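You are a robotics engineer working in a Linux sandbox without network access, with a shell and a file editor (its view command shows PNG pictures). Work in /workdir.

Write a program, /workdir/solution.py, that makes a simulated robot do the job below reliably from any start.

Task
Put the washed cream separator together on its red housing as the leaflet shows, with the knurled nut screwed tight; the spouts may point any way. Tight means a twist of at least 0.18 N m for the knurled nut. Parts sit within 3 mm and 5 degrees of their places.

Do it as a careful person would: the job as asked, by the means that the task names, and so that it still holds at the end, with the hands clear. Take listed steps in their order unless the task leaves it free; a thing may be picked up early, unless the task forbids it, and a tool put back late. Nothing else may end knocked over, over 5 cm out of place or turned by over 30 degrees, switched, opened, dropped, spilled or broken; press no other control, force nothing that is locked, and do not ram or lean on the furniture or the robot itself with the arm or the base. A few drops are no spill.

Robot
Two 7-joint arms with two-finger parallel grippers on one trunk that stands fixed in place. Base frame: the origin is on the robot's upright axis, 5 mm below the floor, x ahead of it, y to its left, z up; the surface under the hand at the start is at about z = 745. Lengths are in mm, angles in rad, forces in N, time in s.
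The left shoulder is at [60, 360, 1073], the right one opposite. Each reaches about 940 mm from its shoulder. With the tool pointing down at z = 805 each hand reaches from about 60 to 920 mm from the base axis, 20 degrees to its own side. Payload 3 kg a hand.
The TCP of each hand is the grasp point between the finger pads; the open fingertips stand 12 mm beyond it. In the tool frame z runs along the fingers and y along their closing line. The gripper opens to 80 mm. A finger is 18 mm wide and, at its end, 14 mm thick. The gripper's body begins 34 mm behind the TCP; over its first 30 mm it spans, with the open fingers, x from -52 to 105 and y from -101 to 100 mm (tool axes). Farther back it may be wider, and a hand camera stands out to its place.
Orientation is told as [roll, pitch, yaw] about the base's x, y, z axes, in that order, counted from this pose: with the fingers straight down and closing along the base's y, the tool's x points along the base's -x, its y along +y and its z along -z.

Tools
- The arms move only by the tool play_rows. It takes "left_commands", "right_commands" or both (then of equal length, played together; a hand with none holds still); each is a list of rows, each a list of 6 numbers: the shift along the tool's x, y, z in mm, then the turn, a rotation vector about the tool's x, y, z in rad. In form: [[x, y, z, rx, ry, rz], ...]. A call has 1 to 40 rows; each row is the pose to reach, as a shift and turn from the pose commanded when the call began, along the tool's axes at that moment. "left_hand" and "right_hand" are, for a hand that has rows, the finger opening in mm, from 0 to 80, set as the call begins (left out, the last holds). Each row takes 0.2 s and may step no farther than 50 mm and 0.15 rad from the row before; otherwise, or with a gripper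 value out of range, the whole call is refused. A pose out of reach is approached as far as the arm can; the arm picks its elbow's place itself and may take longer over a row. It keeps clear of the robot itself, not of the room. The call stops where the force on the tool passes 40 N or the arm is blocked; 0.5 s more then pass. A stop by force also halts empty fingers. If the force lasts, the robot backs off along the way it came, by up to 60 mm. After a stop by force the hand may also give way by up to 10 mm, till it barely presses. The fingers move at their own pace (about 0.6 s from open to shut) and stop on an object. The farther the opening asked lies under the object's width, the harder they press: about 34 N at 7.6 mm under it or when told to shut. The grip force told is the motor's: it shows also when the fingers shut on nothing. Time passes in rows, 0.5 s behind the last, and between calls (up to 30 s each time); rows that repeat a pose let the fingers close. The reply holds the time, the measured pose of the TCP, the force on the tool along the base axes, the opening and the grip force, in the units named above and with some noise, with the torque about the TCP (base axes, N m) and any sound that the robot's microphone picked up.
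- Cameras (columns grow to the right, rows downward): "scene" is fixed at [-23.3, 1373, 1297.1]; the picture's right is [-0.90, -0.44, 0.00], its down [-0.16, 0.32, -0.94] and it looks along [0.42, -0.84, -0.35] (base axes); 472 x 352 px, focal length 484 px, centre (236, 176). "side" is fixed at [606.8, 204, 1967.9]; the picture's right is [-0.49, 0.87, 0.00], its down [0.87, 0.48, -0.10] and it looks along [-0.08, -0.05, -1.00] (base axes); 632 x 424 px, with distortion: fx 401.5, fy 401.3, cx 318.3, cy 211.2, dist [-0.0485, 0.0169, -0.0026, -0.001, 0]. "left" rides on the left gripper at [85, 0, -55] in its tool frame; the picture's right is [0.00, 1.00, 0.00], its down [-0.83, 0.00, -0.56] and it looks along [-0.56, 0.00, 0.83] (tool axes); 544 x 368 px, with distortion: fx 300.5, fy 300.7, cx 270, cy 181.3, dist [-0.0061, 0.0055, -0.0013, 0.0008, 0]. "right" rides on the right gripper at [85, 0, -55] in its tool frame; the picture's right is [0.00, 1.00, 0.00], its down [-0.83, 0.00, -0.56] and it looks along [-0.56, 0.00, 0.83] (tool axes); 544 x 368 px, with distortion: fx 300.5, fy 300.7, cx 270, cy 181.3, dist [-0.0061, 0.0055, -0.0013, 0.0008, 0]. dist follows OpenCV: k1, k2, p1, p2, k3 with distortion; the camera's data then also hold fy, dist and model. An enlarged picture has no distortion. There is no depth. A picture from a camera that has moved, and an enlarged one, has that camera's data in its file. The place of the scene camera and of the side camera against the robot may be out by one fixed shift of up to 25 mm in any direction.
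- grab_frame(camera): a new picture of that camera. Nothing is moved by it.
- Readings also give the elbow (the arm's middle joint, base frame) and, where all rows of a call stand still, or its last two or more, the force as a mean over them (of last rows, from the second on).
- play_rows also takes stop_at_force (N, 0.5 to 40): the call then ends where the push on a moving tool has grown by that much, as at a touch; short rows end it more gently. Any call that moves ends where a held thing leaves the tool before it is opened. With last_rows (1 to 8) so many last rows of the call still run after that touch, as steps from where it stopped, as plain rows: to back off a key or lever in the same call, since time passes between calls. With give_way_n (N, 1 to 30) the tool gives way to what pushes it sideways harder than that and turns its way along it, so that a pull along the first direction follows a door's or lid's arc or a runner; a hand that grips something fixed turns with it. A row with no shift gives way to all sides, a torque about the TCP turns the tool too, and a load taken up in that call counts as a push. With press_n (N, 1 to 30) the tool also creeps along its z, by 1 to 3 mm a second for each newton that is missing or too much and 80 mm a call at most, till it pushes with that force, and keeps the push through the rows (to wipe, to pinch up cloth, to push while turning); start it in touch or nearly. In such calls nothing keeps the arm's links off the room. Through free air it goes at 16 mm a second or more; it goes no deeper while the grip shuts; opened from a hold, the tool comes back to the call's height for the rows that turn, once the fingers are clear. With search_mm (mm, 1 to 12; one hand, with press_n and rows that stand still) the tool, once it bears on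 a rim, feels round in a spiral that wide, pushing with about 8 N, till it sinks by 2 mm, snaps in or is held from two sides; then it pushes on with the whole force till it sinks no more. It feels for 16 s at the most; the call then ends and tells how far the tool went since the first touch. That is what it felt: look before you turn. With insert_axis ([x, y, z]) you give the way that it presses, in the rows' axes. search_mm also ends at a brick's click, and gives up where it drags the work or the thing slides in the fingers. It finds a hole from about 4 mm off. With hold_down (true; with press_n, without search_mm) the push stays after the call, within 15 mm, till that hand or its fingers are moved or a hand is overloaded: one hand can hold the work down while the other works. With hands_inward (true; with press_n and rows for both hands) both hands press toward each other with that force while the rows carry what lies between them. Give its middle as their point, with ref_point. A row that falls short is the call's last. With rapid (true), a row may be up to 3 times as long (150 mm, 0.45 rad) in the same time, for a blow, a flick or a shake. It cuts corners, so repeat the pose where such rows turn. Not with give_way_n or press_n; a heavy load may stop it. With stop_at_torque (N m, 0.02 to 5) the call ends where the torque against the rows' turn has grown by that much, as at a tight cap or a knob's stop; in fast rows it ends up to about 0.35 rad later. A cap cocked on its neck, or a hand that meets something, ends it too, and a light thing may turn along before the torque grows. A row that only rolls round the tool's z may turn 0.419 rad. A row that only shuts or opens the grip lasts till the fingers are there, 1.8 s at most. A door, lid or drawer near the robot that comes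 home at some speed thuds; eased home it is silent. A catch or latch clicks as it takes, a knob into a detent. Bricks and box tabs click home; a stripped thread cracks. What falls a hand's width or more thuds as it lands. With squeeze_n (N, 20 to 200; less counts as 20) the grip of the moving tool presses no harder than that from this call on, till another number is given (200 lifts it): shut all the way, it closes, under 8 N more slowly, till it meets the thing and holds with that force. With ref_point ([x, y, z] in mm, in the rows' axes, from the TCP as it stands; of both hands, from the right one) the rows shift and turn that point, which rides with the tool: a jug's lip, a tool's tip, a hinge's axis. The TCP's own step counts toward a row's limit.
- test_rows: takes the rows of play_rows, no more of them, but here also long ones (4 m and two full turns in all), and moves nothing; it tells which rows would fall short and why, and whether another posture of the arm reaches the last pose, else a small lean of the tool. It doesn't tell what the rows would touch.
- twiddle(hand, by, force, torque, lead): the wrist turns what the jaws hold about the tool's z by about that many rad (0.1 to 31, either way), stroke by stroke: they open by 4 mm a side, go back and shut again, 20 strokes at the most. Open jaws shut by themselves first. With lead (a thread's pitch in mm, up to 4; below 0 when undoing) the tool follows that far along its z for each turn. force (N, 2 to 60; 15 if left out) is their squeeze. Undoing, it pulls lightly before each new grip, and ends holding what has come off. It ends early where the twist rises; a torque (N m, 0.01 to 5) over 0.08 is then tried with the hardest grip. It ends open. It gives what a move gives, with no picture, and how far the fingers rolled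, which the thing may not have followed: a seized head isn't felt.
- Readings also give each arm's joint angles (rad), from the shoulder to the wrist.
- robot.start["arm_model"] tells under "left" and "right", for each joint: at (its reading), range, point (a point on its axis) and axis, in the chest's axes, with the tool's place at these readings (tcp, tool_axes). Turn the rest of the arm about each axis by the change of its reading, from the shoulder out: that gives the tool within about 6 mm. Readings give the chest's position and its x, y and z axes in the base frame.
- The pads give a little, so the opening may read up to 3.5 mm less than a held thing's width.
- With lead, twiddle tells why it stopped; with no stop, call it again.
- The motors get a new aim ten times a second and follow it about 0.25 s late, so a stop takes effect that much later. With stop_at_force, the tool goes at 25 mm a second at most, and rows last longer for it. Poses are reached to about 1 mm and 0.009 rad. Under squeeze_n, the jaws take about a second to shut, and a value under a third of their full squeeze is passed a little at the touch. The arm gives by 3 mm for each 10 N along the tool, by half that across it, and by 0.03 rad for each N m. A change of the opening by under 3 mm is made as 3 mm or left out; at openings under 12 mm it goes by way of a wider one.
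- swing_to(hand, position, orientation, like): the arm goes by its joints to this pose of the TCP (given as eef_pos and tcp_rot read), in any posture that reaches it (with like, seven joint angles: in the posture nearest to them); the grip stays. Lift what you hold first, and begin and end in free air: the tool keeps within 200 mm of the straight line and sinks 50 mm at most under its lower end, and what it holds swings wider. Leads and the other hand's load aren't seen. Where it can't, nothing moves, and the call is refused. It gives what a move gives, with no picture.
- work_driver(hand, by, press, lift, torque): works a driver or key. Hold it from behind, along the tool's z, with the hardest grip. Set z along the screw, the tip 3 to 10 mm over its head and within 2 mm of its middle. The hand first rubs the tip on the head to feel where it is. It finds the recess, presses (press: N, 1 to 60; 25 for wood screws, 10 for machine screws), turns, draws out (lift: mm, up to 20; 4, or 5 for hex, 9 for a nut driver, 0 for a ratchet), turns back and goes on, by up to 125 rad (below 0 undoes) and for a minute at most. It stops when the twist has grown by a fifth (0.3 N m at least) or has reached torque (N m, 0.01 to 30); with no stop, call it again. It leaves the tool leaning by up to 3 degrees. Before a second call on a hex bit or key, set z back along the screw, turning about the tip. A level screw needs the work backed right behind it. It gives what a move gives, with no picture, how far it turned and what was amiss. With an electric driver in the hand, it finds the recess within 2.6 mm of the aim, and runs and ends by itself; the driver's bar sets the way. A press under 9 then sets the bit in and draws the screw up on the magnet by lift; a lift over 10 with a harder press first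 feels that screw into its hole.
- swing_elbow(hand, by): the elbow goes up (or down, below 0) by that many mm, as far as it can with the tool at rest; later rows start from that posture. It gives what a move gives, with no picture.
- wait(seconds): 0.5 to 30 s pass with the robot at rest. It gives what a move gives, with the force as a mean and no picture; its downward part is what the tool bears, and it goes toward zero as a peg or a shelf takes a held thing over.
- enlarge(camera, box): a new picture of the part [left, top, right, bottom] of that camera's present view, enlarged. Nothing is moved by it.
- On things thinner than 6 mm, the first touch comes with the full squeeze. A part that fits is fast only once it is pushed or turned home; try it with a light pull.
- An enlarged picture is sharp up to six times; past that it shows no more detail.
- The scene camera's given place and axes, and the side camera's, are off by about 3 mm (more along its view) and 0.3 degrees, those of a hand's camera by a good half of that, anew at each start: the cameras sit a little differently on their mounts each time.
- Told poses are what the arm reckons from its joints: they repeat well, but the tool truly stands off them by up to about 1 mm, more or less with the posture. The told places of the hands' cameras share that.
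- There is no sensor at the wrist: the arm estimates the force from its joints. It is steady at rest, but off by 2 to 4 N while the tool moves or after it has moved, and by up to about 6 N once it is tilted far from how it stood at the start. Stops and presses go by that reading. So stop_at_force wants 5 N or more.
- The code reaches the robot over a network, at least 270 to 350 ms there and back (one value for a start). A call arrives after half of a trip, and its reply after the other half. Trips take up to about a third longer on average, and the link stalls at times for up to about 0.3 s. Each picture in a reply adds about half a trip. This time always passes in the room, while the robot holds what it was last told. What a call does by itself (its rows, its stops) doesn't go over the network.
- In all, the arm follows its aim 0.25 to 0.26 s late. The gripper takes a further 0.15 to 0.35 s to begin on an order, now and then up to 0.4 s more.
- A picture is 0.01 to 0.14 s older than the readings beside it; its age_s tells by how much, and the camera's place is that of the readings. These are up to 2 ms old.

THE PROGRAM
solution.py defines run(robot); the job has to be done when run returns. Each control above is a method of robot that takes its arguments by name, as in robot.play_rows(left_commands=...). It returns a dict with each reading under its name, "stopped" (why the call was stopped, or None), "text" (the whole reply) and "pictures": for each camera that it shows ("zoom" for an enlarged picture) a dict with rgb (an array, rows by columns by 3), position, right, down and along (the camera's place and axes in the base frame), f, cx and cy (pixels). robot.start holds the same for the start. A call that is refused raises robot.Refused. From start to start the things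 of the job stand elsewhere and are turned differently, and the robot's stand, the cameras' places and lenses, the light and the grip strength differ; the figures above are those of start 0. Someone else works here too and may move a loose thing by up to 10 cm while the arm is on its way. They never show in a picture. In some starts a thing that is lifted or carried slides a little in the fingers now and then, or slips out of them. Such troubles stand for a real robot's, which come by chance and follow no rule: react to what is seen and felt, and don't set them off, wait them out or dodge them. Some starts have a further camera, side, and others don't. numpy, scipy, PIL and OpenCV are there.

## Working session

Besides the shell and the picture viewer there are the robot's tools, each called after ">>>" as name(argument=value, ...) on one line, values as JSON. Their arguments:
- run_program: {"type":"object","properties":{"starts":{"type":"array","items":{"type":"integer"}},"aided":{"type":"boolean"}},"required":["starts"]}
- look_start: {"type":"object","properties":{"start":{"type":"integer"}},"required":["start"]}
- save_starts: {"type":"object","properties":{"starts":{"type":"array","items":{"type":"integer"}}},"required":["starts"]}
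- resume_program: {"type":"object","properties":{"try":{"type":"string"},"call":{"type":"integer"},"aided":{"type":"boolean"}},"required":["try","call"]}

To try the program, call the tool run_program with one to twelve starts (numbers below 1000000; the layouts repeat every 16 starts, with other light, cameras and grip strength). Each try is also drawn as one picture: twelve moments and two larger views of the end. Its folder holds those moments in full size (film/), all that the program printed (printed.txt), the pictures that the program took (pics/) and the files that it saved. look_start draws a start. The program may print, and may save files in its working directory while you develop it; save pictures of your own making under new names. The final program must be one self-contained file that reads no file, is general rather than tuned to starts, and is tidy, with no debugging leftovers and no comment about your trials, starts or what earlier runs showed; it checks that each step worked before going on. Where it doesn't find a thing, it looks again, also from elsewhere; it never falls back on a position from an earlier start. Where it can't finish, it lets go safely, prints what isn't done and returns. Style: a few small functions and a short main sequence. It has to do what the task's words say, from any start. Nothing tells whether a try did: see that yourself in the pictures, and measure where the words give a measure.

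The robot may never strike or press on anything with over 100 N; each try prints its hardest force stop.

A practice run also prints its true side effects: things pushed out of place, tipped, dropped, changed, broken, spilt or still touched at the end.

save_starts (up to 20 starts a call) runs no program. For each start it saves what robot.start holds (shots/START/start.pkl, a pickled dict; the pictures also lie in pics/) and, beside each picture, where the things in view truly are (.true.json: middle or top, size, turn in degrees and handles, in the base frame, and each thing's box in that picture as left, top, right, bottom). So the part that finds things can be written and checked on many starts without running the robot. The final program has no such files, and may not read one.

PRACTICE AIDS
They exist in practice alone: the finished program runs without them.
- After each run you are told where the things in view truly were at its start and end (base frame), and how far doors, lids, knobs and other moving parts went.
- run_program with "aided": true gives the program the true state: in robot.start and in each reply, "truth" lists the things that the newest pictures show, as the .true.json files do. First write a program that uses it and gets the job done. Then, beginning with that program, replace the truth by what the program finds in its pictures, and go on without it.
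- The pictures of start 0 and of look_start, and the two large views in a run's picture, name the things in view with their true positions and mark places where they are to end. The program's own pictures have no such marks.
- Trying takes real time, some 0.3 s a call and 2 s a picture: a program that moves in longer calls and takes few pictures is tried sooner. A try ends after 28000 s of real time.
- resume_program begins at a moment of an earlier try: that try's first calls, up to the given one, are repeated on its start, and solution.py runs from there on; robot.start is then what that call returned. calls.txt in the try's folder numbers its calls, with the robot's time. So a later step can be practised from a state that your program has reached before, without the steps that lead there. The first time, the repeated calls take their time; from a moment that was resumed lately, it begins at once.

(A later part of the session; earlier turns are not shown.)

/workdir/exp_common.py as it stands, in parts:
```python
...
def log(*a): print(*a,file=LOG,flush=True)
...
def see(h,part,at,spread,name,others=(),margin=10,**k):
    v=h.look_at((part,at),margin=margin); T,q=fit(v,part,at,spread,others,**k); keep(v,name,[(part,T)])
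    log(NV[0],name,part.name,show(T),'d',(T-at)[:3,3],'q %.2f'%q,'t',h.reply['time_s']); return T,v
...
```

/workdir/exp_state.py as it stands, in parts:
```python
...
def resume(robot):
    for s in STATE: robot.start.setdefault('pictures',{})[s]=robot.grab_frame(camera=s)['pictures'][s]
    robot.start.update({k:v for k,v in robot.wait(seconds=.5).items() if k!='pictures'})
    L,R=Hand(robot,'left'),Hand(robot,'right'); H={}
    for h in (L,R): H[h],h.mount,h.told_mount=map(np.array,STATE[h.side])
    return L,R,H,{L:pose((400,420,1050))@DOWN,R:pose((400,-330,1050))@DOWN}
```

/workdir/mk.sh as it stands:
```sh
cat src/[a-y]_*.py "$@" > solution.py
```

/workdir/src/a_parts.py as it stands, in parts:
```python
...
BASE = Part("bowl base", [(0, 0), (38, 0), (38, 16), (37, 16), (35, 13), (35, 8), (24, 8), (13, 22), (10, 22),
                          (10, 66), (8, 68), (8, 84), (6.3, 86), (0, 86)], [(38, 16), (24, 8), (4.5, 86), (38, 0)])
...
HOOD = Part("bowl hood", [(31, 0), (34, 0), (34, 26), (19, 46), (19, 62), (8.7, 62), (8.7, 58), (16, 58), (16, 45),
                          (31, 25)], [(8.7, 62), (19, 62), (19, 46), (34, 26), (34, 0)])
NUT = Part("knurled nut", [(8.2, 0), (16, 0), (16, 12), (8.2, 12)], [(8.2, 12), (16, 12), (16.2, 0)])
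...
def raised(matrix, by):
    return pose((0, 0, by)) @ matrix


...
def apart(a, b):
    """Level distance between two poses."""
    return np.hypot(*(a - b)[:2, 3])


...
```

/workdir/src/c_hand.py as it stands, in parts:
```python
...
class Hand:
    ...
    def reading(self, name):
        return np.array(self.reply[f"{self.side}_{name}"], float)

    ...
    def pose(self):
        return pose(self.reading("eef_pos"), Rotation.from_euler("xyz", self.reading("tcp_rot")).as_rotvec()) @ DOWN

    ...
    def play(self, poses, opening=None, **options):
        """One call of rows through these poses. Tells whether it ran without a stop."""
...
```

```bash
cd /workdir; sed 's/ None t/ t/; s/ \[\]$//; s/  */ /g; s/the force on the tool changed.*got/F/' runs/010_start0/log.txt | grep -v -e '^left' -e '^chest' | cut -c1-330
```

```text
 turn 8 q7 1.559 [551.7 190.9 935.3] F [-0.4 -1.6 7.3] M [0.1 0.1 0.28] op 32.0 34.5 t 424.6
 [(' nut', 143.0, 922.0, 0), ('base', -92.0, 838.0, 0), ('hood', 101.0, 848.0, 0)] [-0.1, -1.6, 6.9] [0.1, 0.07, 0.28]
 regrip [551.1 190.5 930.1] F [-0.5 -0.1 0.6] M [-0.03 0.05 0.21] op 32.0 34.0 t 434.2
 turn 8 q7 1.323 [551.5 190.6 928.1] F [-2.3 -2.7 8.2] M [0.04 0.01 0.44] op 32.0 33.5 t 439.7
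 [(' nut', -110.0, 921.0, 0), ('base', -93.0, 838.0, 0), ('hood', 101.0, 848.0, 0)] [-1.9, -2.5, 7.8] [0.03, -0.02, 0.42]
 regrip [551.2 190.8 923.4] F [ 2.9 -0.1 0.7] M [-0.06 0.31 0.26] op 32.0 34.0 t 449.3
 turn 15 q7 1.311 [551.6 191. 922.6] F [-2. -4.9 15.9] M [ 0.05 -0.06 0.47] op 32.0 34.4 t 454.7
 [(' nut', -5.0, 920.0, 0), ('base', 107.0, 838.0, 0), ('hood', -60.0, 848.0, 0)] [-2.3, -5.3, 16.3] [0.04, -0.04, 0.47]
 regrip [551.1 190.7 912.7] F [-0.8 -0.2 0. ] M [ 0.03 -0.04 0.1 ] op 37.4 33.9 t 464.5
 turn 15 q7 1.304 [551.8 191. 909.4] F [-0.3 -1.5 12.9] M [-0.09 0.35 0.19] op 37.1 34.3 t 469.9
 [(' nut', 112.0, 920.0, 0), ('base', -136.0, 838.0, 0), ('hood', 54.0, 848.0, 0)] [-1.2, -2.6, 13.3] [-0.05, 0.31, 0.14]
 regrip [551.8 190.6 906.9] F [ 0.2 -0.3 0.6] M [-0.17 0.06 0.26] op 37.1 33.6 t 479.4 [('stops so far', '1, the hardest at 40 N')]
 turn 15 q7 1.333 [552.7 190.7 906.7] F [-3.5 -5.2 12.8] M [-0.03 -0.19 0.27] op 37.1 33.7 t 484.4 [('stops so far', '1, the hardest at 40 N')]
 [(' nut', -33.0, 920.0, 0), ('base', 80.0, 838.0, 0), ('hood', -84.0, 848.0, 0)] [-3.7, -5.6, 12.9] [-0.03, -0.18, 0.25]
 regrip [552.7 191.9 907. ] F [-2.1 -1.5 15. ] M [ 0.05 -0.22 0.17] op 37.1 34.3 t 494.3 [('stops so far', '1, the hardest at 40 N')]
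 turn 15 q7 1.302 [551.6 191.1 906.6] F [-5.1 -6. 15.9] M [-0.29 0.01 0.28] op 37.1 33.6 t 499.6 [('stops so far', '1, the hardest at 40 N')]
 [(' nut', 149.0, 920.0, 1), ('base', -98.0, 837.0, 1), ('hood', 98.0, 848.0, 1)] [-4.9, -4.5, 14.7] [-0.24, -0.03, 0.17]
 regrip [552. 191.5 906.9] F [-0.6 -3.5 7.3] M [0.31 0.24 0.15] op 37.2 33.5 t 509.8 [('stops so far', '2, the hardest at 40 N')]
 turn 15 q7 1.299 [551.9 191.1 906.8] F [-4.2 -6.6 12.1] M [-0.27 -0.14 0.31] op 37.1 33.1 t 515.1 [('stops so far', '2, the hardest at 40 N')]
 [(' nut', -10.0, 920.0, 1), ('base', 102.0, 837.0, 1), ('hood', -60.0, 847.0, 1)] [-4.5, -6.2, 12.3] [-0.28, -0.14, 0.28]
 regrip [552.5 192.3 906.8] F [ 0.2 -1.8 12.9] M [0.09 0.16 0.03] op 37.1 33.7 t 525.2 [('stops so far', '2, the hardest at 40 N')]
 turn 15 q7 1.304 [552. 191.3 907. ] F [-4.8 -6.6 14.8] M [-0.15 -0.02 0.32] op 37.1 34.0 t 530.5 [('stops so far', '2, the hardest at 40 N')]
 [(' nut', -146.0, 920.0, 2), ('base', -34.0, 837.0, 2), ('hood', 165.0, 847.0, 2)] [-4.6, -6.1, 14.2] [-0.14, -0.05, 0.28]
 regrip [553.6 192.6 907. ] F [ 0.1 -3.7 12.6] M [0.19 0.07 0.33] op 37.6 33.6 t 540.9 [('stops so far', '2, the hardest at 40 N')]
 turn 15 q7 1.3 [552.7 191. 906.8] F [-3.6 -7.8 15.9] M [-0.12 0. 0.44] op 37.1 31.7 t 546.2 [('stops so far', '2, the hardest at 40 N')]
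 [(' nut', 56.0, 920.0, 0), ('base', 169.0, 838.0, 0), ('hood', 6.0, 848.0, 0)] [-3.1, -7.8, 15.7] [-0.23, 0.05, 0.42]
 regrip [553.2 192.3 907. ] F [-1.5 -3.5 14.8] M [ 0. -0.19 0.12] op 37.1 34.0 t 557.1 [('stops so far', '2, the hardest at 40 N')]
 turn 15 q7 1.304 [552. 191.1 906.8] F [-3.2 -5.2 13.8] M [-0.14 0.1 0.04] op 37.1 33.8 t 562.5 [('stops so far', '2, the hardest at 40 N')]
 [(' nut', -104.0, 920.0, 1), ('base', 9.0, 837.0, 1), ('hood', -151.0, 847.0, 1)] [-3.5, -4.9, 14.0] [-0.15, 0.11, -0.01]
 regrip [553.3 192.5 906.7] F [-1.5 -4.1 13.2] M [ 0.23 -0.13 0.13] op 37.6 33.7 t 573.0 [('stops so far', '2, the hardest at 40 N')]
 turn 15 q7 1.297 [552. 191.1 907. ] F [-4.9 -5.7 12.9] M [-0.3 0.09 0.18] op 37.6 32.9 t 578.4 [('stops so far', '2, the hardest at 40 N')]
 [(' nut', 107.0, 920.0, 1), ('base', -141.0, 837.0, 1), ('hood', 58.0, 847.0, 1)] [-5.0, -5.2, 12.8] [-0.29, 0.1, 0.16]
 regrip [552.9 192.4 906.8] F [ 0. -3.6 14.3] M [-0.08 0. -0.01] op 37.4 34.0 t 588.1 [('stops so far', '2, the hardest at 40 N')]
 turn 15 q7 1.3 [551.8 191.6 906.6] F [-6.2 -4.8 13.9] M [-0.13 -0.06 0.23] op 37.2 32.9 t 593.5 [('stops so far', '2, the hardest at 40 N')]
 [(' nut', -55.0, 920.0, 1), ('base', 57.0, 837.0, 1), ('hood', -103.0, 848.0, 1)] [-6.0, -5.0, 14.1] [-0.15, -0.02, 0.19]
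 regrip [553.2 192.5 906.7] F [-1. 0.1 12.9] M [-0.04 0.05 0.11] op 37.1 33.8 t 603.5 [('stops so far', '2, the hardest at 40 N')]
```

```bash
cd /workdir && cat > exp3.py <<'E'
def yaws(h,tag=''):
    r=h.reply; T={t['name']:t for t in r['truth']}
    log(tag,[(n[-4:],T[n]['yaw'],T[n]['foot_top_z'][0],T[n]['tilt']) for n in (NUT.name,BASE.name,HOOD.name) if n in T],h.pose[:3,3],'%.1f'%h.aim[2,3],r[h.side+'_contact_force'],r[h.side+'_ft_torque'],h.reading('joint angles')[6],h.opening,r['time_s'],r['stopped'])
def helix(T,by,step,pitch):
    n=int(np.ceil(abs(by)/step))
    return [T@pose((0,0,a*pitch/2/np.pi),(0,0,a)) for a in by*np.arange(1,n+1)/n]
E
cat > exp4.py <<'E'
def run(robot):
    L,R,H,park=resume(robot)
    q7=lambda:R.reading('joint angles')[6]
    R.is_at=lambda g:True
    for i in range(13):
        ok=R.play([R.aim]*2+[raised(R.aim,-2.5)]+helix(raised(R.aim,-2.5),1.75-q7(),.41,1.5),0); yaws(R,'turn')
        if not ok or apart(R.pose,H[R])>4: return
        up=raised(R.aim,max(2.5,R.pose[2,3]-R.aim[2,3]))
        ok=R.play([up]*3+helix(up,-3.35-q7(),.41,0),42); yaws(R,'back')
        if not ok or apart(R.pose,H[R])>4: return
        T,v=see(R,NUT,pose(R.pose[:3,3]-(0,0,14)),(2,2,2,.03,.03,0),'nut'); log('   above housing',(T-H[R])[:3,3])
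        e=T[:3,3]+(0,0,14.5)-v.tool[:3,3]
        if abs(e).max()>.6: R.play([pose(e)@R.aim])
        if (T-H[R])[2,3]<165.4: break
E
sh mk.sh exp_common.py exp_state.py exp3.py exp4.py
```

```text
(no output)
```

>>> resume_program(try="008_start0", call=238, aided=true)

```text
start 0: the program ran to its end; ended at 547 s after 51 calls; force stops 0; side effects: none; picture: runs/011_start0/film.png
truly, at the start (base frame, mm): bowl base middle [355.0, 213.0, 788.0], turned -92.0 degrees; rubber ring middle [713.0, 275.0, 759.0], turned -90.0 degrees; cone disc middle [417.0, 93.0, 754.0], turned 5.0 degrees; cone disc middle [545.0, -368.0, 754.0], turned 120.0 degrees; cone disc middle [365.0, -117.0, 754.0], turned -76.0 degrees; cone disc middle [359.0, -216.0, 754.0], turned -20.0 degrees; necked disc middle [374.0, -8.0, 761.0], turned 154.0 degrees; bowl hood middle [348.0, 665.0, 776.0], turned 97.0 degrees; skim milk spout middle [646.0, -44.0, 763.0], turned -87.0 degrees; cream spout middle [540.0, -139.0, 767.0], turned 94.0 degrees; float chamber middle [441.0, 362.0, 766.0], turned -64.0 degrees; float middle [455.0, 516.0, 759.0], turned 28.0 degrees; milk tank middle [715.0, 556.0, 804.0], turned 108.0 degrees; knurled nut middle [544.0, 51.0, 751.0], turned -90.0 degrees; leaflet middle [856.0, -161.0, 877.0], turned -96.0 degrees; ring rest middle [713.0, 275.0, 751.0], turned 0.0 degrees
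truly, at the end (base frame, mm): bowl base middle [551.0, 190.0, 881.0], turned -137.0 degrees; rubber ring middle [551.0, 189.0, 846.0], turned -144.0 degrees; cone disc middle [609.0, -385.0, 754.0], turned 119.0 degrees; bowl hood middle [551.0, 190.0, 879.0], turned 57.0 degrees; skim milk spout middle [646.0, -44.0, 763.0], turned -87.0 degrees; cream spout middle [540.0, -139.0, 767.0], turned 94.0 degrees; float chamber middle [441.0, 362.0, 766.0], turned -64.0 degrees; float middle [455.0, 516.0, 759.0], turned 28.0 degrees; milk tank middle [715.0, 556.0, 804.0], turned 108.0 degrees; knurled nut middle [551.0, 190.0, 916.0], turned 134.0 degrees; ring rest middle [712.0, 281.0, 751.0], turned 0.0 degrees
```

```bash
cd /workdir; sed "s/ None//; s/  */ /g; s/\.0,/,/g; s/'//g" runs/011_start0/log.txt | cut -c1-330
```

```text
turn [( nut, 135, 922, 1), (base, -93, 837, 1), (hood, 101, 848, 1)] [551.8 190.9 935.3] 932.8 [1.3, -3.1, 2.7] [0.34, 0.2, 0.15] 1.702 32.0 424.4
back [( nut, 135, 922, 0), (base, -93, 838, 0), (hood, 101, 848, 0)] [550.8 190.6 935.5] 935.3 [0.4, -1.7, -0.5] [0.13, 0, 0.18] -3.079 41.8 428.6
1 nut knurled nut [550.25 189.09 921.49] ax [0.17 0.22] d [-0.55 -1.51 -0.01] q 0.99 t 428.6
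 above housing [ -1.08 -1.16 177.07]
turn [( nut, -137, 921, 1), (base, -104, 837, 1), (hood, 90, 847, 1)] [550.9 190. 934.4] 932.6 [2.9, 1.1, 2.8] [0.29, -0.11, 0.37] 1.491 31.1 434.8
back [( nut, -137, 921, 0), (base, -104, 838, 0), (hood, 90, 848, 0)] [550.5 189.4 935.2] 935.1 [0.5, -1.2, 0.5] [-0.14, -0.01, 0.34] -3.096 42.2 438.7
2 nut knurled nut [550.53 188.27 920.01] ax [0.31 0.21] d [ 0.03 -1.13 -1.19] q 0.98 t 438.7
 above housing [ -0.8 -1.98 175.59]
turn [( nut, -47, 919, 1), (base, -109, 837, 1), (hood, 85, 848, 1)] [551.2 188.8 931.8] 930.9 [2.5, 4, 2.6] [0.38, -0.06, 0.2] 1.485 31.1 444.6
back [( nut, -47, 919, 0), (base, -109, 838, 0), (hood, 85, 848, 0)] [550.3 188.1 933.3] 933.4 [0.4, -0.1, 0.3] [-0.09, 0.08, 0.34] -3.093 42.2 448.5
3 nut knurled nut [551.14 188.77 918.94] ax [0.12 0.06] d [ 0.84 0.67 -0.36] q 0.99 t 448.5
 above housing [ -0.19 -1.48 174.53]
turn [( nut, 43, 918, 0), (base, -114, 838, 0), (hood, 79, 848, 0)] [551.3 189.4 930.9] 930.1 [1.8, 3.2, 2.1] [0.39, -0.11, 0.42] 1.473 31.1 454.6
back [( nut, 43, 918, 0), (base, -114, 838, 0), (hood, 79, 848, 0)] [550.7 188.2 931.5] 932.6 [-0.1, -2.4, 0.3] [0.24, 0.01, 0.16] -3.068 42.2 458.6
4 nut knurled nut [550.79 188.83 917.43] ax [0.08 0.04] d [ 0.09 0.63 -0.07] q 0.99 t 458.6
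 above housing [ -0.54 -1.42 173.02]
turn [( nut, 134, 916, 0), (base, -116, 838, 0), (hood, 78, 848, 0)] [551.2 189.2 929.8] 928.9 [3.4, 2.1, 1.5] [0.3, -0.07, 0.31] 1.471 31.1 463.7
back [( nut, 134, 916, 0), (base, -116, 838, 0), (hood, 78, 848, 0)] [550.9 188.8 930.7] 931.4 [0.4, -0.9, 0.1] [0.31, 0.14, 0.11] -3.084 42.2 467.6
5 nut knurled nut [550.82 188.6 915.79] ax [ 0.17 -0.03] d [-0.08 -0.2 -0.91] q 1.00 t 467.6
 above housing [ -0.52 -1.66 171.38]
turn [( nut, -138, 915, 0), (base, -124, 838, 0), (hood, 69, 848, 0)] [551.8 189.3 928.3] 927.8 [3.3, 2.4, 2.2] [0.15, -0.01, 0.12] 1.491 31.1 472.6
back [( nut, -137, 915, 0), (base, -124, 838, 0), (hood, 69, 848, 0)] [551.1 188.5 929.8] 930.3 [-0.3, -0.4, -0.1] [-0.09, -0.08, 0.22] -3.086 42.2 476.6
6 nut knurled nut [550.89 188.59 914.14] ax [0.22 0.06] d [-0.21 0.09 -1.66] q 0.99 t 476.6
 above housing [ -0.44 -1.67 169.72]
turn [( nut, -47, 913, 0), (base, -126, 838, 0), (hood, 67, 848, 0)] [551.2 189.7 926.7] 925.7 [0.2, 1.7, 3.1] [0.25, -0.33, 0.24] 1.477 31.1 482.6
back [( nut, -47, 913, 0), (base, -126, 838, 0), (hood, 68, 848, 0)] [551.2 188.6 927.8] 928.2 [-0.7, -1.1, 0.6] [-0.03, 0.14, 0.18] -3.081 42.2 486.7
7 nut knurled nut [551.15 188.9 913.08] ax [-0. -0.04] d [-0.05 0.3 -0.72] q 0.99 t 486.7
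 above housing [ -0.18 -1.35 168.67]
turn [( nut, 43, 912, 0), (base, -131, 838, 0), (hood, 62, 848, 0)] [551.4 189.4 925.4] 924.6 [3.1, 2.9, 3.0] [0.19, 0.11, 0.19] 1.477 31.1 491.7
back [( nut, 43, 912, 0), (base, -131, 838, 0), (hood, 62, 848, 0)] [550.2 189.4 927. ] 927.1 [-2, -0.9, -1.2] [0.15, -0.12, 0.2] -3.082 42.2 495.6
8 nut knurled nut [550.44 188.69 911.16] ax [0.27 0.33] d [ 0.24 -0.71 -1.84] q 0.98 t 495.6
 above housing [ -0.89 -1.57 166.75]
turn [( nut, 134, 910, 0), (base, -141, 838, 0), (hood, 53, 848, 0)] [551. 189.7 923.5] 922.4 [1.4, 0, 2.6] [0.27, -0.04, 0.11] 1.468 31.1 501.8
back [( nut, 134, 910, 0), (base, -141, 838, 0), (hood, 53, 848, 0)] [550.5 187.7 923.7] 924.9 [-0.1, -1.4, 0.6] [0.29, 0.06, 0.11] -3.067 42.2 505.7
9 nut knurled nut [550.58 189.13 909.92] ax [0.1 0.04] d [0.08 1.43 0.22] q 0.97 t 505.7
 above housing [ -0.75 -1.12 165.51]
turn [( nut, -135, 910, 0), (base, -48, 838, 0), (hood, 145, 848, 0)] [551.3 190. 923.9] 922.0 [0.3, 2.4, 5.1] [0.34, -0.1, 0.0] 1.473 31.1 511.8
back [( nut, -136, 910, 0), (base, -49, 838, 0), (hood, 145, 848, 0)] [550.6 189.3 923.9] 924.5 [-0.5, -0.7, -0.6] [-0.02, 0.22, 0.09] -3.079 42.2 515.7
10 nut knurled nut [550.35 189.53 910.08] ax [ 0.25 -0.05] d [-0.25 0.23 0.18] q 0.99 t 515.7
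 above housing [ -0.98 -0.72 165.67]
turn [( nut, -46, 910, 0), (base, 42, 838, 0), (hood, -125, 848, 0)] [551.8 190. 923. ] 920.8 [0.7, -0.1, 5.3] [0.02, 0.01, 0.32] 1.491 31.1 520.7
back [( nut, -46, 910, 0), (base, 42, 838, 0), (hood, -125, 848, 0)] [550.6 189.4 922.3] 923.3 [-1.2, 0, 0.0] [-0.03, -0.02, 0.18] -3.094 42.2 524.6
11 nut knurled nut [550.6 189.71 910.11] ax [-0.06 -0.09] d [-0. 0.31 1.81] q 0.99 t 524.6
 above housing [ -0.73 -0.54 165.7 ]
turn [( nut, 44, 910, 0), (base, 133, 838, 0), (hood, -34, 848, 0)] [551.2 190.2 923.5] 921.6 [0.5, -0.4, 5.5] [0.14, -0.13, 0.24] 1.482 31.1 530.8
back [( nut, 44, 910, 0), (base, 133, 838, 0), (hood, -34, 848, 0)] [550. 189.9 923.5] 924.1 [-0.1, -1.2, 0.1] [0.05, 0.08, 0.17] -3.086 42.2 534.7
12 nut knurled nut [550.55 189.38 910.06] ax [0.17 0.04] d [ 0.55 -0.52 0.56] q 0.99 t 534.7
 above housing [ -0.78 -0.88 165.65]
turn [( nut, 134, 910, 0), (base, -137, 838, 0), (hood, 56, 848, 0)] [551.3 190. 923.4] 921.5 [3, -1.3, 4.8] [-0.19, 0.1, 0.23] 1.484 31.1 540.9
back [( nut, 134, 910, 0), (base, -137, 838, 0), (hood, 57, 848, 0)] [550.4 189.1 923.1] 924.0 [0.7, -0.8, 0.1] [0.11, 0.15, 0.21] -3.079 42.2 545.0
13 nut knurled nut [550.65 189.81 910.13] ax [ 0.02 -0.12] d [0.25 0.71 1.03] q 0.98 t 545.0
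 above housing [ -0.68 -0.45 165.72]
```

```bash
cd /workdir && ls && ls runs && cat mk.sh && cat src/a_parts.py
```

```text
base.py
dev.py
exp1.py
exp2.py
exp3.py
exp4.py
exp_common.py
exp_state.py
meas.py
meas2.py
meas3.py
mk.sh
mont.py
pics
runs
shots
solution.py
src
start0
sv.py
t1.py
truth.py
002_start0
003_start0
005_start0
006_start0
006_start1
006_start14
006_start15
006_start2
006_start3
006_start8
007_start0
008_start0
009_start0
010_start0
011_start0
cat src/[a-y]_*.py "$@" > solution.py
"""Assemble the cream separator on its red housing, in the leaflet's order.

Every part is a solid of revolution. The hand cameras find it by fitting its circular
edges: on the table, again in the fingers, and once more on its seat.
Poses are 4 x 4 matrices in the base frame (mm); a part's origin is the middle of its foot.
"""
from dataclasses import dataclass
from functools import cached_property

import cv2
import numpy as np
from scipy.spatial.transform import Rotation

RNG = np.random.default_rng(0)


# ---------------------------------------------------------------- the parts

@dataclass(eq=False)
class Part:
    name: str
    outline: list        # cross-section, as (radius, height)
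    rims: list           # the circles that show as edges, as (radius, height)
    cord: float = 0.0    # radius of a round section about the rims

    @property
    def radius(self):
        return max(r for r, _ in self.outline)

    @property
    def height(self):
        return max(z for _, z in self.outline)

    @cached_property
    def section(self):
        """The outline, filled, at four cells to the mm."""
        cells = np.zeros((512, 512), np.uint8)
        cv2.fillPoly(cells, [np.round(np.array(self.outline) * 4).astype(np.int32)], 1)
        return cv2.erode(cells, np.ones((3, 3))) > 0

    def contains(self, points):
        r, z = np.hypot(points[..., 0], points[..., 1]), points[..., 2]
        return (z > 0.3) & self.section[tuple(np.clip(v * 4 + 0.5, 0, 511).astype(int) for v in (z, r))]


HOUSING = Part("housing", [(0, 0), (80, 0), (80, 30), (60, 85), (60, 115), (55, 115), (55, 85), (16, 85), (16, 93),
                           (5, 93), (5, 107), (3, 111), (0, 111)], [(60, 115), (55, 115), (16, 93), (3, 111)])
BASE = Part("bowl base", [(0, 0), (38, 0), (38, 16), (37, 16), (35, 13), (35, 8), (24, 8), (13, 22), (10, 22),
                          (10, 66), (8, 68), (8, 84), (6.3, 86), (0, 86)], [(38, 16), (24, 8), (4.5, 86), (38, 0)])
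RING = Part("rubber ring", [(29, 2.4), (31.5, 0), (34, 2.4), (31.5, 4.8)], [(31.4, 2.4)], cord=2.4)
DISC = Part("cone disc", [(26, 0), (27.7, 0.5), (16.1, 15.2), (14.6, 15.2), (14.6, 19), (10.8, 19), (10.8, 13.5),
                          (15, 13.5)], [(10.8, 19), (14.6, 19), (27.7, 0.5)])
NECKED = Part("necked disc", [(26, 0), (27.7, 0.5), (14.5, 16.5), (14.5, 33), (10.8, 33), (10.8, 14), (15, 14)],
              [(10.8, 33), (14.5, 33), (27.7, 0.5)])
HOOD = Part("bowl hood", [(31, 0), (34, 0), (34, 26), (19, 46), (19, 62), (8.7, 62), (8.7, 58), (16, 58), (16, 45),
                          (31, 25)], [(8.7, 62), (19, 62), (19, 46), (34, 26), (34, 0)])
NUT = Part("knurled nut", [(8.2, 0), (16, 0), (16, 12), (8.2, 12)], [(8.2, 12), (16, 12), (16.2, 0)])
SKIM = Part("skim milk spout", [(42, 0), (54, 0), (54, 7), (58, 7), (58, 37), (55, 37), (55, 10), (42, 10), (42, 21),
                                (33.7, 33), (31.3, 33), (39, 21)], [(58, 37), (55, 37), (31.3, 33), (58, 7)])
CREAM = Part("cream spout", [(35, 0), (54, 0), (54, 7), (58, 7), (58, 45), (55, 45), (55, 10), (35, 10), (25.5, 24),
                             (23, 24), (32, 10)], [(58, 45), (55, 45), (23, 24), (58, 7)])
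CHAMBER = Part("float chamber", [(5, 7), (51, 7), (51, 0), (54, 0), (54, 7), (58, 7), (58, 43), (55, 43), (55, 10),
                                 (32, 10), (32, 29), (29, 29), (29, 10), (5, 10)],
               [(58, 43), (55, 43), (32, 29), (29, 29), (58, 7)])
FLOAT = Part("float", [(0, 0), (24, 0), (26, 3), (26, 14), (22, 17), (7, 17), (7, 29), (0, 29)],
             [(26, 14), (7, 29), (26, 3)])
TANK = Part("milk tank", [(5, 7), (51, 7), (51, 0), (54, 0), (54, 7), (58, 7), (91, 35.5), (110, 115), (115.3, 115),
                          (115.3, 118), (107.3, 118), (88, 37), (55, 10), (5, 10)],
            [(115.3, 118), (107.3, 118), (5, 10)])


class Trouble(Exception):
    """A step did not work."""


# ---------------------------------------------------------------- poses

def pose(place=(0, 0, 0), turn=(0, 0, 0)):
    matrix = np.eye(4)
    matrix[:3, :3], matrix[:3, 3] = Rotation.from_rotvec(turn).as_matrix(), place
    return matrix


def apply(matrix, points):
    return np.asarray(points) @ matrix[:3, :3].T + matrix[:3, 3]


def raised(matrix, by):
    return pose((0, 0, by)) @ matrix


def turn_of(matrix):
    return Rotation.from_matrix(matrix[:3, :3]).as_rotvec()


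def tilt_of(matrix):
    return np.arccos(np.clip(matrix[2, 2], -1, 1))


def unit(vectors):
    return vectors / np.maximum(np.linalg.norm(vectors, axis=-1, keepdims=True), 1e-9)


def apart(a, b):
    """Level distance between two poses."""
    return np.hypot(*(a - b)[:2, 3])


inv = np.linalg.inv
DOWN = pose(turn=(0, np.pi, 0))
```

```bash
cd /workdir && cat src/b_view.py src/c_hand.py
```

```text
# ---------------------------------------------------------------- seeing

BINS = 8    # edge directions told apart


class View:
    """A hand camera's picture, with the distance to the nearest edge of each direction."""

    def __init__(self, picture, camera, tool, opening):
        self.rgb, self.f, self.middle = picture["rgb"], picture["f"], (picture["cx"], picture["cy"])
        self.camera, self.tool, self.opening = camera, tool, opening

    def project(self, points):
        local = apply(inv(self.camera), points)
        return local[..., :2] / np.maximum(local[..., 2:], 1) * self.f + self.middle

    def sample(self, image, points):
        pixels = np.round(self.project(points)).astype(int)
        return image[np.clip(pixels[..., 1], 0, len(image) - 1), np.clip(pixels[..., 0], 0, image.shape[1] - 1)]

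    @cached_property
    def free(self):
        """Where the picture shows the room: not its border, not the fingers."""
        mask = np.zeros(self.rgb.shape[:2], np.uint8)
        mask[3:-3, 3:-3] = 1
        for block in ([(0, 12.5), (14.5, 12.5), (0, -6.5), (15.5, -6.5)], [(7, -5), (16, -5), (17, -34), (36, -34)]):
            for sign in (-1, 1):
                corners = [(x, sign * (self.opening / 2 + y - 0.5), z) for y, z in block for x in (-10, 10)]
                pixels = self.project(apply(self.tool, corners)).astype(np.int32)
                cv2.fillConvexPoly(mask, cv2.convexHull(pixels), 0)
        return mask > 0

    @cached_property
    def gaps(self):
        smooth = cv2.GaussianBlur(np.sqrt(self.rgb.astype(np.float32) + 6), (0, 0), 0.8 if self.f < 450 else 1.2)
        dx, dy = (cv2.Sobel(smooth, cv2.CV_32F, *order) * 100 for order in ((1, 0), (0, 1)))
        channel = np.argmax(dx ** 2 + dy ** 2, axis=2)[..., None]
        dx, dy = (np.take_along_axis(d, channel, 2)[..., 0] for d in (dx, dy))
        grain = max(np.percentile(np.hypot(dx, dy), 40), 12)
        edges = cv2.Canny(dx.astype(np.int16), dy.astype(np.int16), 2 * grain, 4 * grain, L2gradient=True) > 0
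        angle = 2 * np.arctan2(dy, dx)
        along = [edges & (np.cos(angle - 2 * np.pi * i / BINS) > 0.72) for i in range(BINS)]
        return np.vstack([cv2.distanceTransform((~m).astype(np.uint8), cv2.DIST_L2, 5) for m in along])

    def directions(self, points, tangents):
        step = self.project(points + tangents) - self.project(points)
        return np.round(np.arctan2(step[..., 0], -step[..., 1]) * BINS / np.pi) % BINS

    def misses(self, points, directions):
        """Pixels from each of the points (poses x points x 3) to an edge that runs its way."""
        rows, columns = self.rgb.shape[:2]
        pixels = self.project(points).astype(np.float32)
        inside = np.clip(pixels, 0, np.float32([columns - 1, rows - 1]))
        stacked = (inside[..., 1] + directions * rows).astype(np.float32)
        return cv2.remap(self.gaps, inside[..., 0], stacked, cv2.INTER_LINEAR) + np.abs(pixels - inside).sum(-1)

    def scale(self, point):
        """Pixels to the mm at a point."""
        return self.f / max(apply(inv(self.camera), point)[2], 30)


def hidden(view, points, bodies):
    """Which points lie behind the fingers, behind one of the (part, pose) bodies or out of the picture."""
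    rays = points[:, None] + unit(view.camera[:3, 3] - points)[:, None] * np.arange(1, 200, 1.0)[:, None]
    behind = [part.contains(apply(inv(at), rays)).any(1) for part, at in bodies]
    return np.any([~view.sample(view.free, points)] + behind, axis=0)


def rim_points(view, part, at, others=(), count=72):
    """The points of a part's rims that the view shows and their tangents, in the part's frame."""
    angle = np.linspace(0, 2 * np.pi, count, endpoint=False)
    outward = np.column_stack([np.cos(angle), np.sin(angle), 0 * angle])
    points = np.vstack([outward * r + (0, 0, z) for r, z in part.rims])
    tangents = np.tile(np.cross((0, 0, 1), outward), (len(part.rims), 1))
    if part.cord:
        aside = part.cord * unit(np.cross(tangents, points - (inv(at) @ view.camera)[:3, 3]))
        points, tangents = np.vstack([points + aside, points - aside]), np.vstack([tangents, tangents])
    shown = ~hidden(view, apply(at, points), [(part, at), *others])
    return points[shown], tangents[shown]


def align(view, points, tangents, at, spread, pivot, draws):
    """The pose near `at` that lays the points on the picture's edges (cross-entropy search).

    `spread` tells how far it may shift along and turn about its own axes, the turns about `pivot`.
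    """
    directions = view.directions(apply(at, points), tangents @ at[:3, :3].T)
    scale, arms = view.scale(apply(at, points.mean(0))), points - pivot
    mean, covariance, reach = np.zeros(6), np.eye(6), max(3, 0.6 * scale * max(spread))
    for count in [draws] + [300] * 13:
        trials = RNG.multivariate_normal(mean, covariance, count)
        steps = trials * spread
        moved = arms @ Rotation.from_rotvec(steps[:, 3:]).as_matrix().transpose(0, 2, 1) + steps[:, None, :3]
        misses = view.misses(apply(at, moved + pivot), directions)
        cost = np.minimum(misses, reach).mean(1) + 0.01 * (trials ** 2).sum(1)
        best = trials[np.argsort(cost)[:30]]
        covariance = 0.8 * (best - mean).T @ (best - mean) / len(best) + 0.1 * covariance
        mean, reach = best.mean(0), max(2.5, 0.7 * reach)
    return at @ pose(pivot + (mean * spread)[:3], (mean * spread)[3:]) @ pose(-pivot)


def support(view, points, tangents, at):
    """The share of the points that lie on an edge of the picture."""
    if len(points) < 20:
        return 0.0
    placed = apply(at, points)
    misses = view.misses(placed[None], view.directions(placed, tangents @ at[:3, :3].T))
    return float(np.mean(misses < max(1.2, 0.4 * view.scale(placed.mean(0)))))


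def fit(view, part, at, spread, others=(), pivot=None, tries=3):
    """The pose of a part that is expected near `at`, and how well the picture supports it (0 to 1)."""
    pivot = np.array((0, 0, part.height) if pivot is None else pivot, float)
    results = [(at, 0.0)]
    for _ in range(tries):
        found = at
        for narrow, draws in ((spread, 2000), (np.minimum(spread, (1.5, 1.5, 1.5, 0.03, 0.03, 0)), 300)):
            points, tangents = rim_points(view, part, found, others)
            if len(points) >= 20:
                found = align(view, points, tangents, found, np.array(narrow), pivot, draws)
        results.append((found, support(view, *rim_points(view, part, found, others), found)))
        if results[-1][1] > 0.9:
            break
    return max(results, key=lambda result: result[1])


def pad_edges(opening):
    """Points and tangents of the edges of the black finger pads, in the tool frame."""
    lines = [((8.8, 9.45, -4), (8.8, 9.45, 8)), ((-6, 8.2, -5.6), (7, 8.2, -5.6)), ((-8.7, 2, -5.6), (-8.7, 7, -5.6))]
    ends = np.array([(np.add(line, (0, opening / 2, 0))) * (1, sign, 1) for line in lines for sign in (-1, 1)])
    points = np.vstack([np.linspace(a, b, 20) for a, b in ends])
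    return points, np.repeat(unit(ends[:, 1] - ends[:, 0]), 20, axis=0)


# ---------------------------------------------------------------- a hand

def camera_pose(picture):
    axes = np.column_stack([picture[axis] for axis in ("right", "down", "along")])
    return pose(picture["position"], Rotation.from_matrix(axes).as_rotvec())


class Hand:
    def __init__(self, robot, side):
        self.robot, self.side, self.sign = robot, side, 1 if side == "left" else -1
        self.reply, self.picture = robot.start, robot.start["pictures"][side]
        self.shoulder = np.add(robot.start["chest position"], robot.start["arm_model"][side]["point"][0])
        self.aim = self.pose
        self.told_mount = self.mount = inv(self.pose) @ camera_pose(self.picture)

    def reading(self, name):
        return np.array(self.reply[f"{self.side}_{name}"], float)

    @property
    def pose(self):
        return pose(self.reading("eef_pos"), Rotation.from_euler("xyz", self.reading("tcp_rot")).as_rotvec()) @ DOWN

    @property
    def opening(self):
        return float(self.reading("opening"))

    def play(self, poses, opening=None, **options):
        """One call of rows through these poses. Tells whether it ran without a stop."""
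        changes = [inv(self.aim) @ goal for goal in poses]
        rows = np.array([[*change[:3, 3], *turn_of(change)] for change in changes])
        rows[:, 5] = np.unwrap(rows[:, 5])
        options[f"{self.side}_commands"] = rows.tolist()
        if opening is not None:
            options[f"{self.side}_hand"] = float(np.clip(opening, 0, 80))
        self.reply = self.robot.play_rows(**options)
        yielded = self.reply["stopped"] or "press_n" in options or "give_way_n" in options
        self.aim = self.pose if yielded or not self.is_at(poses[-1]) else poses[-1]
        return not self.reply["stopped"]

    def is_at(self, goal):
        error = inv(self.pose) @ goal
        return np.linalg.norm(error[:3, 3]) < 4 and np.linalg.norm(turn_of(error)) < 0.04

    def move(self, *goals, step=45, **options):
        """Straight lines through the goals, each eased in and out. Tells whether they ran without a stop."""
        poses = []
        for start, goal in zip((self.aim, *goals), goals):
            change = inv(start) @ goal
            shift, turn = change[:3, 3], turn_of(change)
            count = int(np.ceil(max(np.linalg.norm(shift) / step, np.linalg.norm(turn) / 0.14, 1e-6)))
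            shares = [1.0] if count == 1 else np.append(np.arange(count) + 0.5, count) / count
            poses += [start @ pose(shift * share, turn * share) for share in shares]
        return all(self.play(poses[i:i + 22], **options) for i in range(0, len(poses), 22))

    def settle(self, goal):
        """Go to a pose and take out the error that friction leaves."""
        self.move(goal, step=15)
        for _ in range(3):
            error = goal[:3, 3] - self.pose[:3, 3]
            if np.abs(error).max() < 0.35:
                break
            self.play([pose(0.7 * error) @ self.aim] * 2)

    def grip(self, opening, squeeze=200):
        self.play([self.aim] * 5, opening, squeeze_n=squeeze)

    def look(self, points=None):
        """A picture, enlarged on the points if some are given."""
        size = np.array(self.picture["rgb"].shape[1::-1])
        low, high = np.zeros(2), size
        if points is not None:
            pixels = np.clip(View(self.picture, self.pose @ self.mount, self.pose, 0).project(points), 0, size)
            span = size * np.clip((np.ptp(pixels, axis=0) / size).max(), 0.2, 1)
            low = np.clip((pixels.min(0) + pixels.max(0) - span) / 2, 0, size - span)
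            high = low + span
        picture = self.robot.enlarge(camera=self.side, box=[int(v) for v in (*low, *high)])["pictures"]["zoom"]
        tool = camera_pose(picture) @ inv(self.told_mount)
        return View(picture, tool @ self.mount, tool, self.opening)

    def look_at(self, *bodies, margin=10):
        around = [(np.cos(a), np.sin(a)) for a in np.arange(12) * np.pi / 6]
        return self.look(np.vstack([apply(at, [((r + margin) * c, (r + margin) * s, z + dz) for r, z in part.rims
                                               for c, s in around for dz in (-4, 4)]) for part, at in bodies]))

    def calibrate(self):
        """Find how the camera truly sits on its mount, from where it sees the finger pads."""
        self.grip(40)
        points, tangents = pad_edges(self.opening)
        for _ in range(3):
            view = self.look(apply(self.pose, points * 1.3))
            seen = align(view, points, tangents, view.tool, np.array((2.5, 2.5, 2.5, 0, 0, 0)), np.zeros(3), 4000)
            if support(view, points, tangents, seen) > 0.6:
                self.mount = inv(seen) @ view.camera
                return
        raise Trouble(f"the {self.side} camera does not show its fingers")
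```

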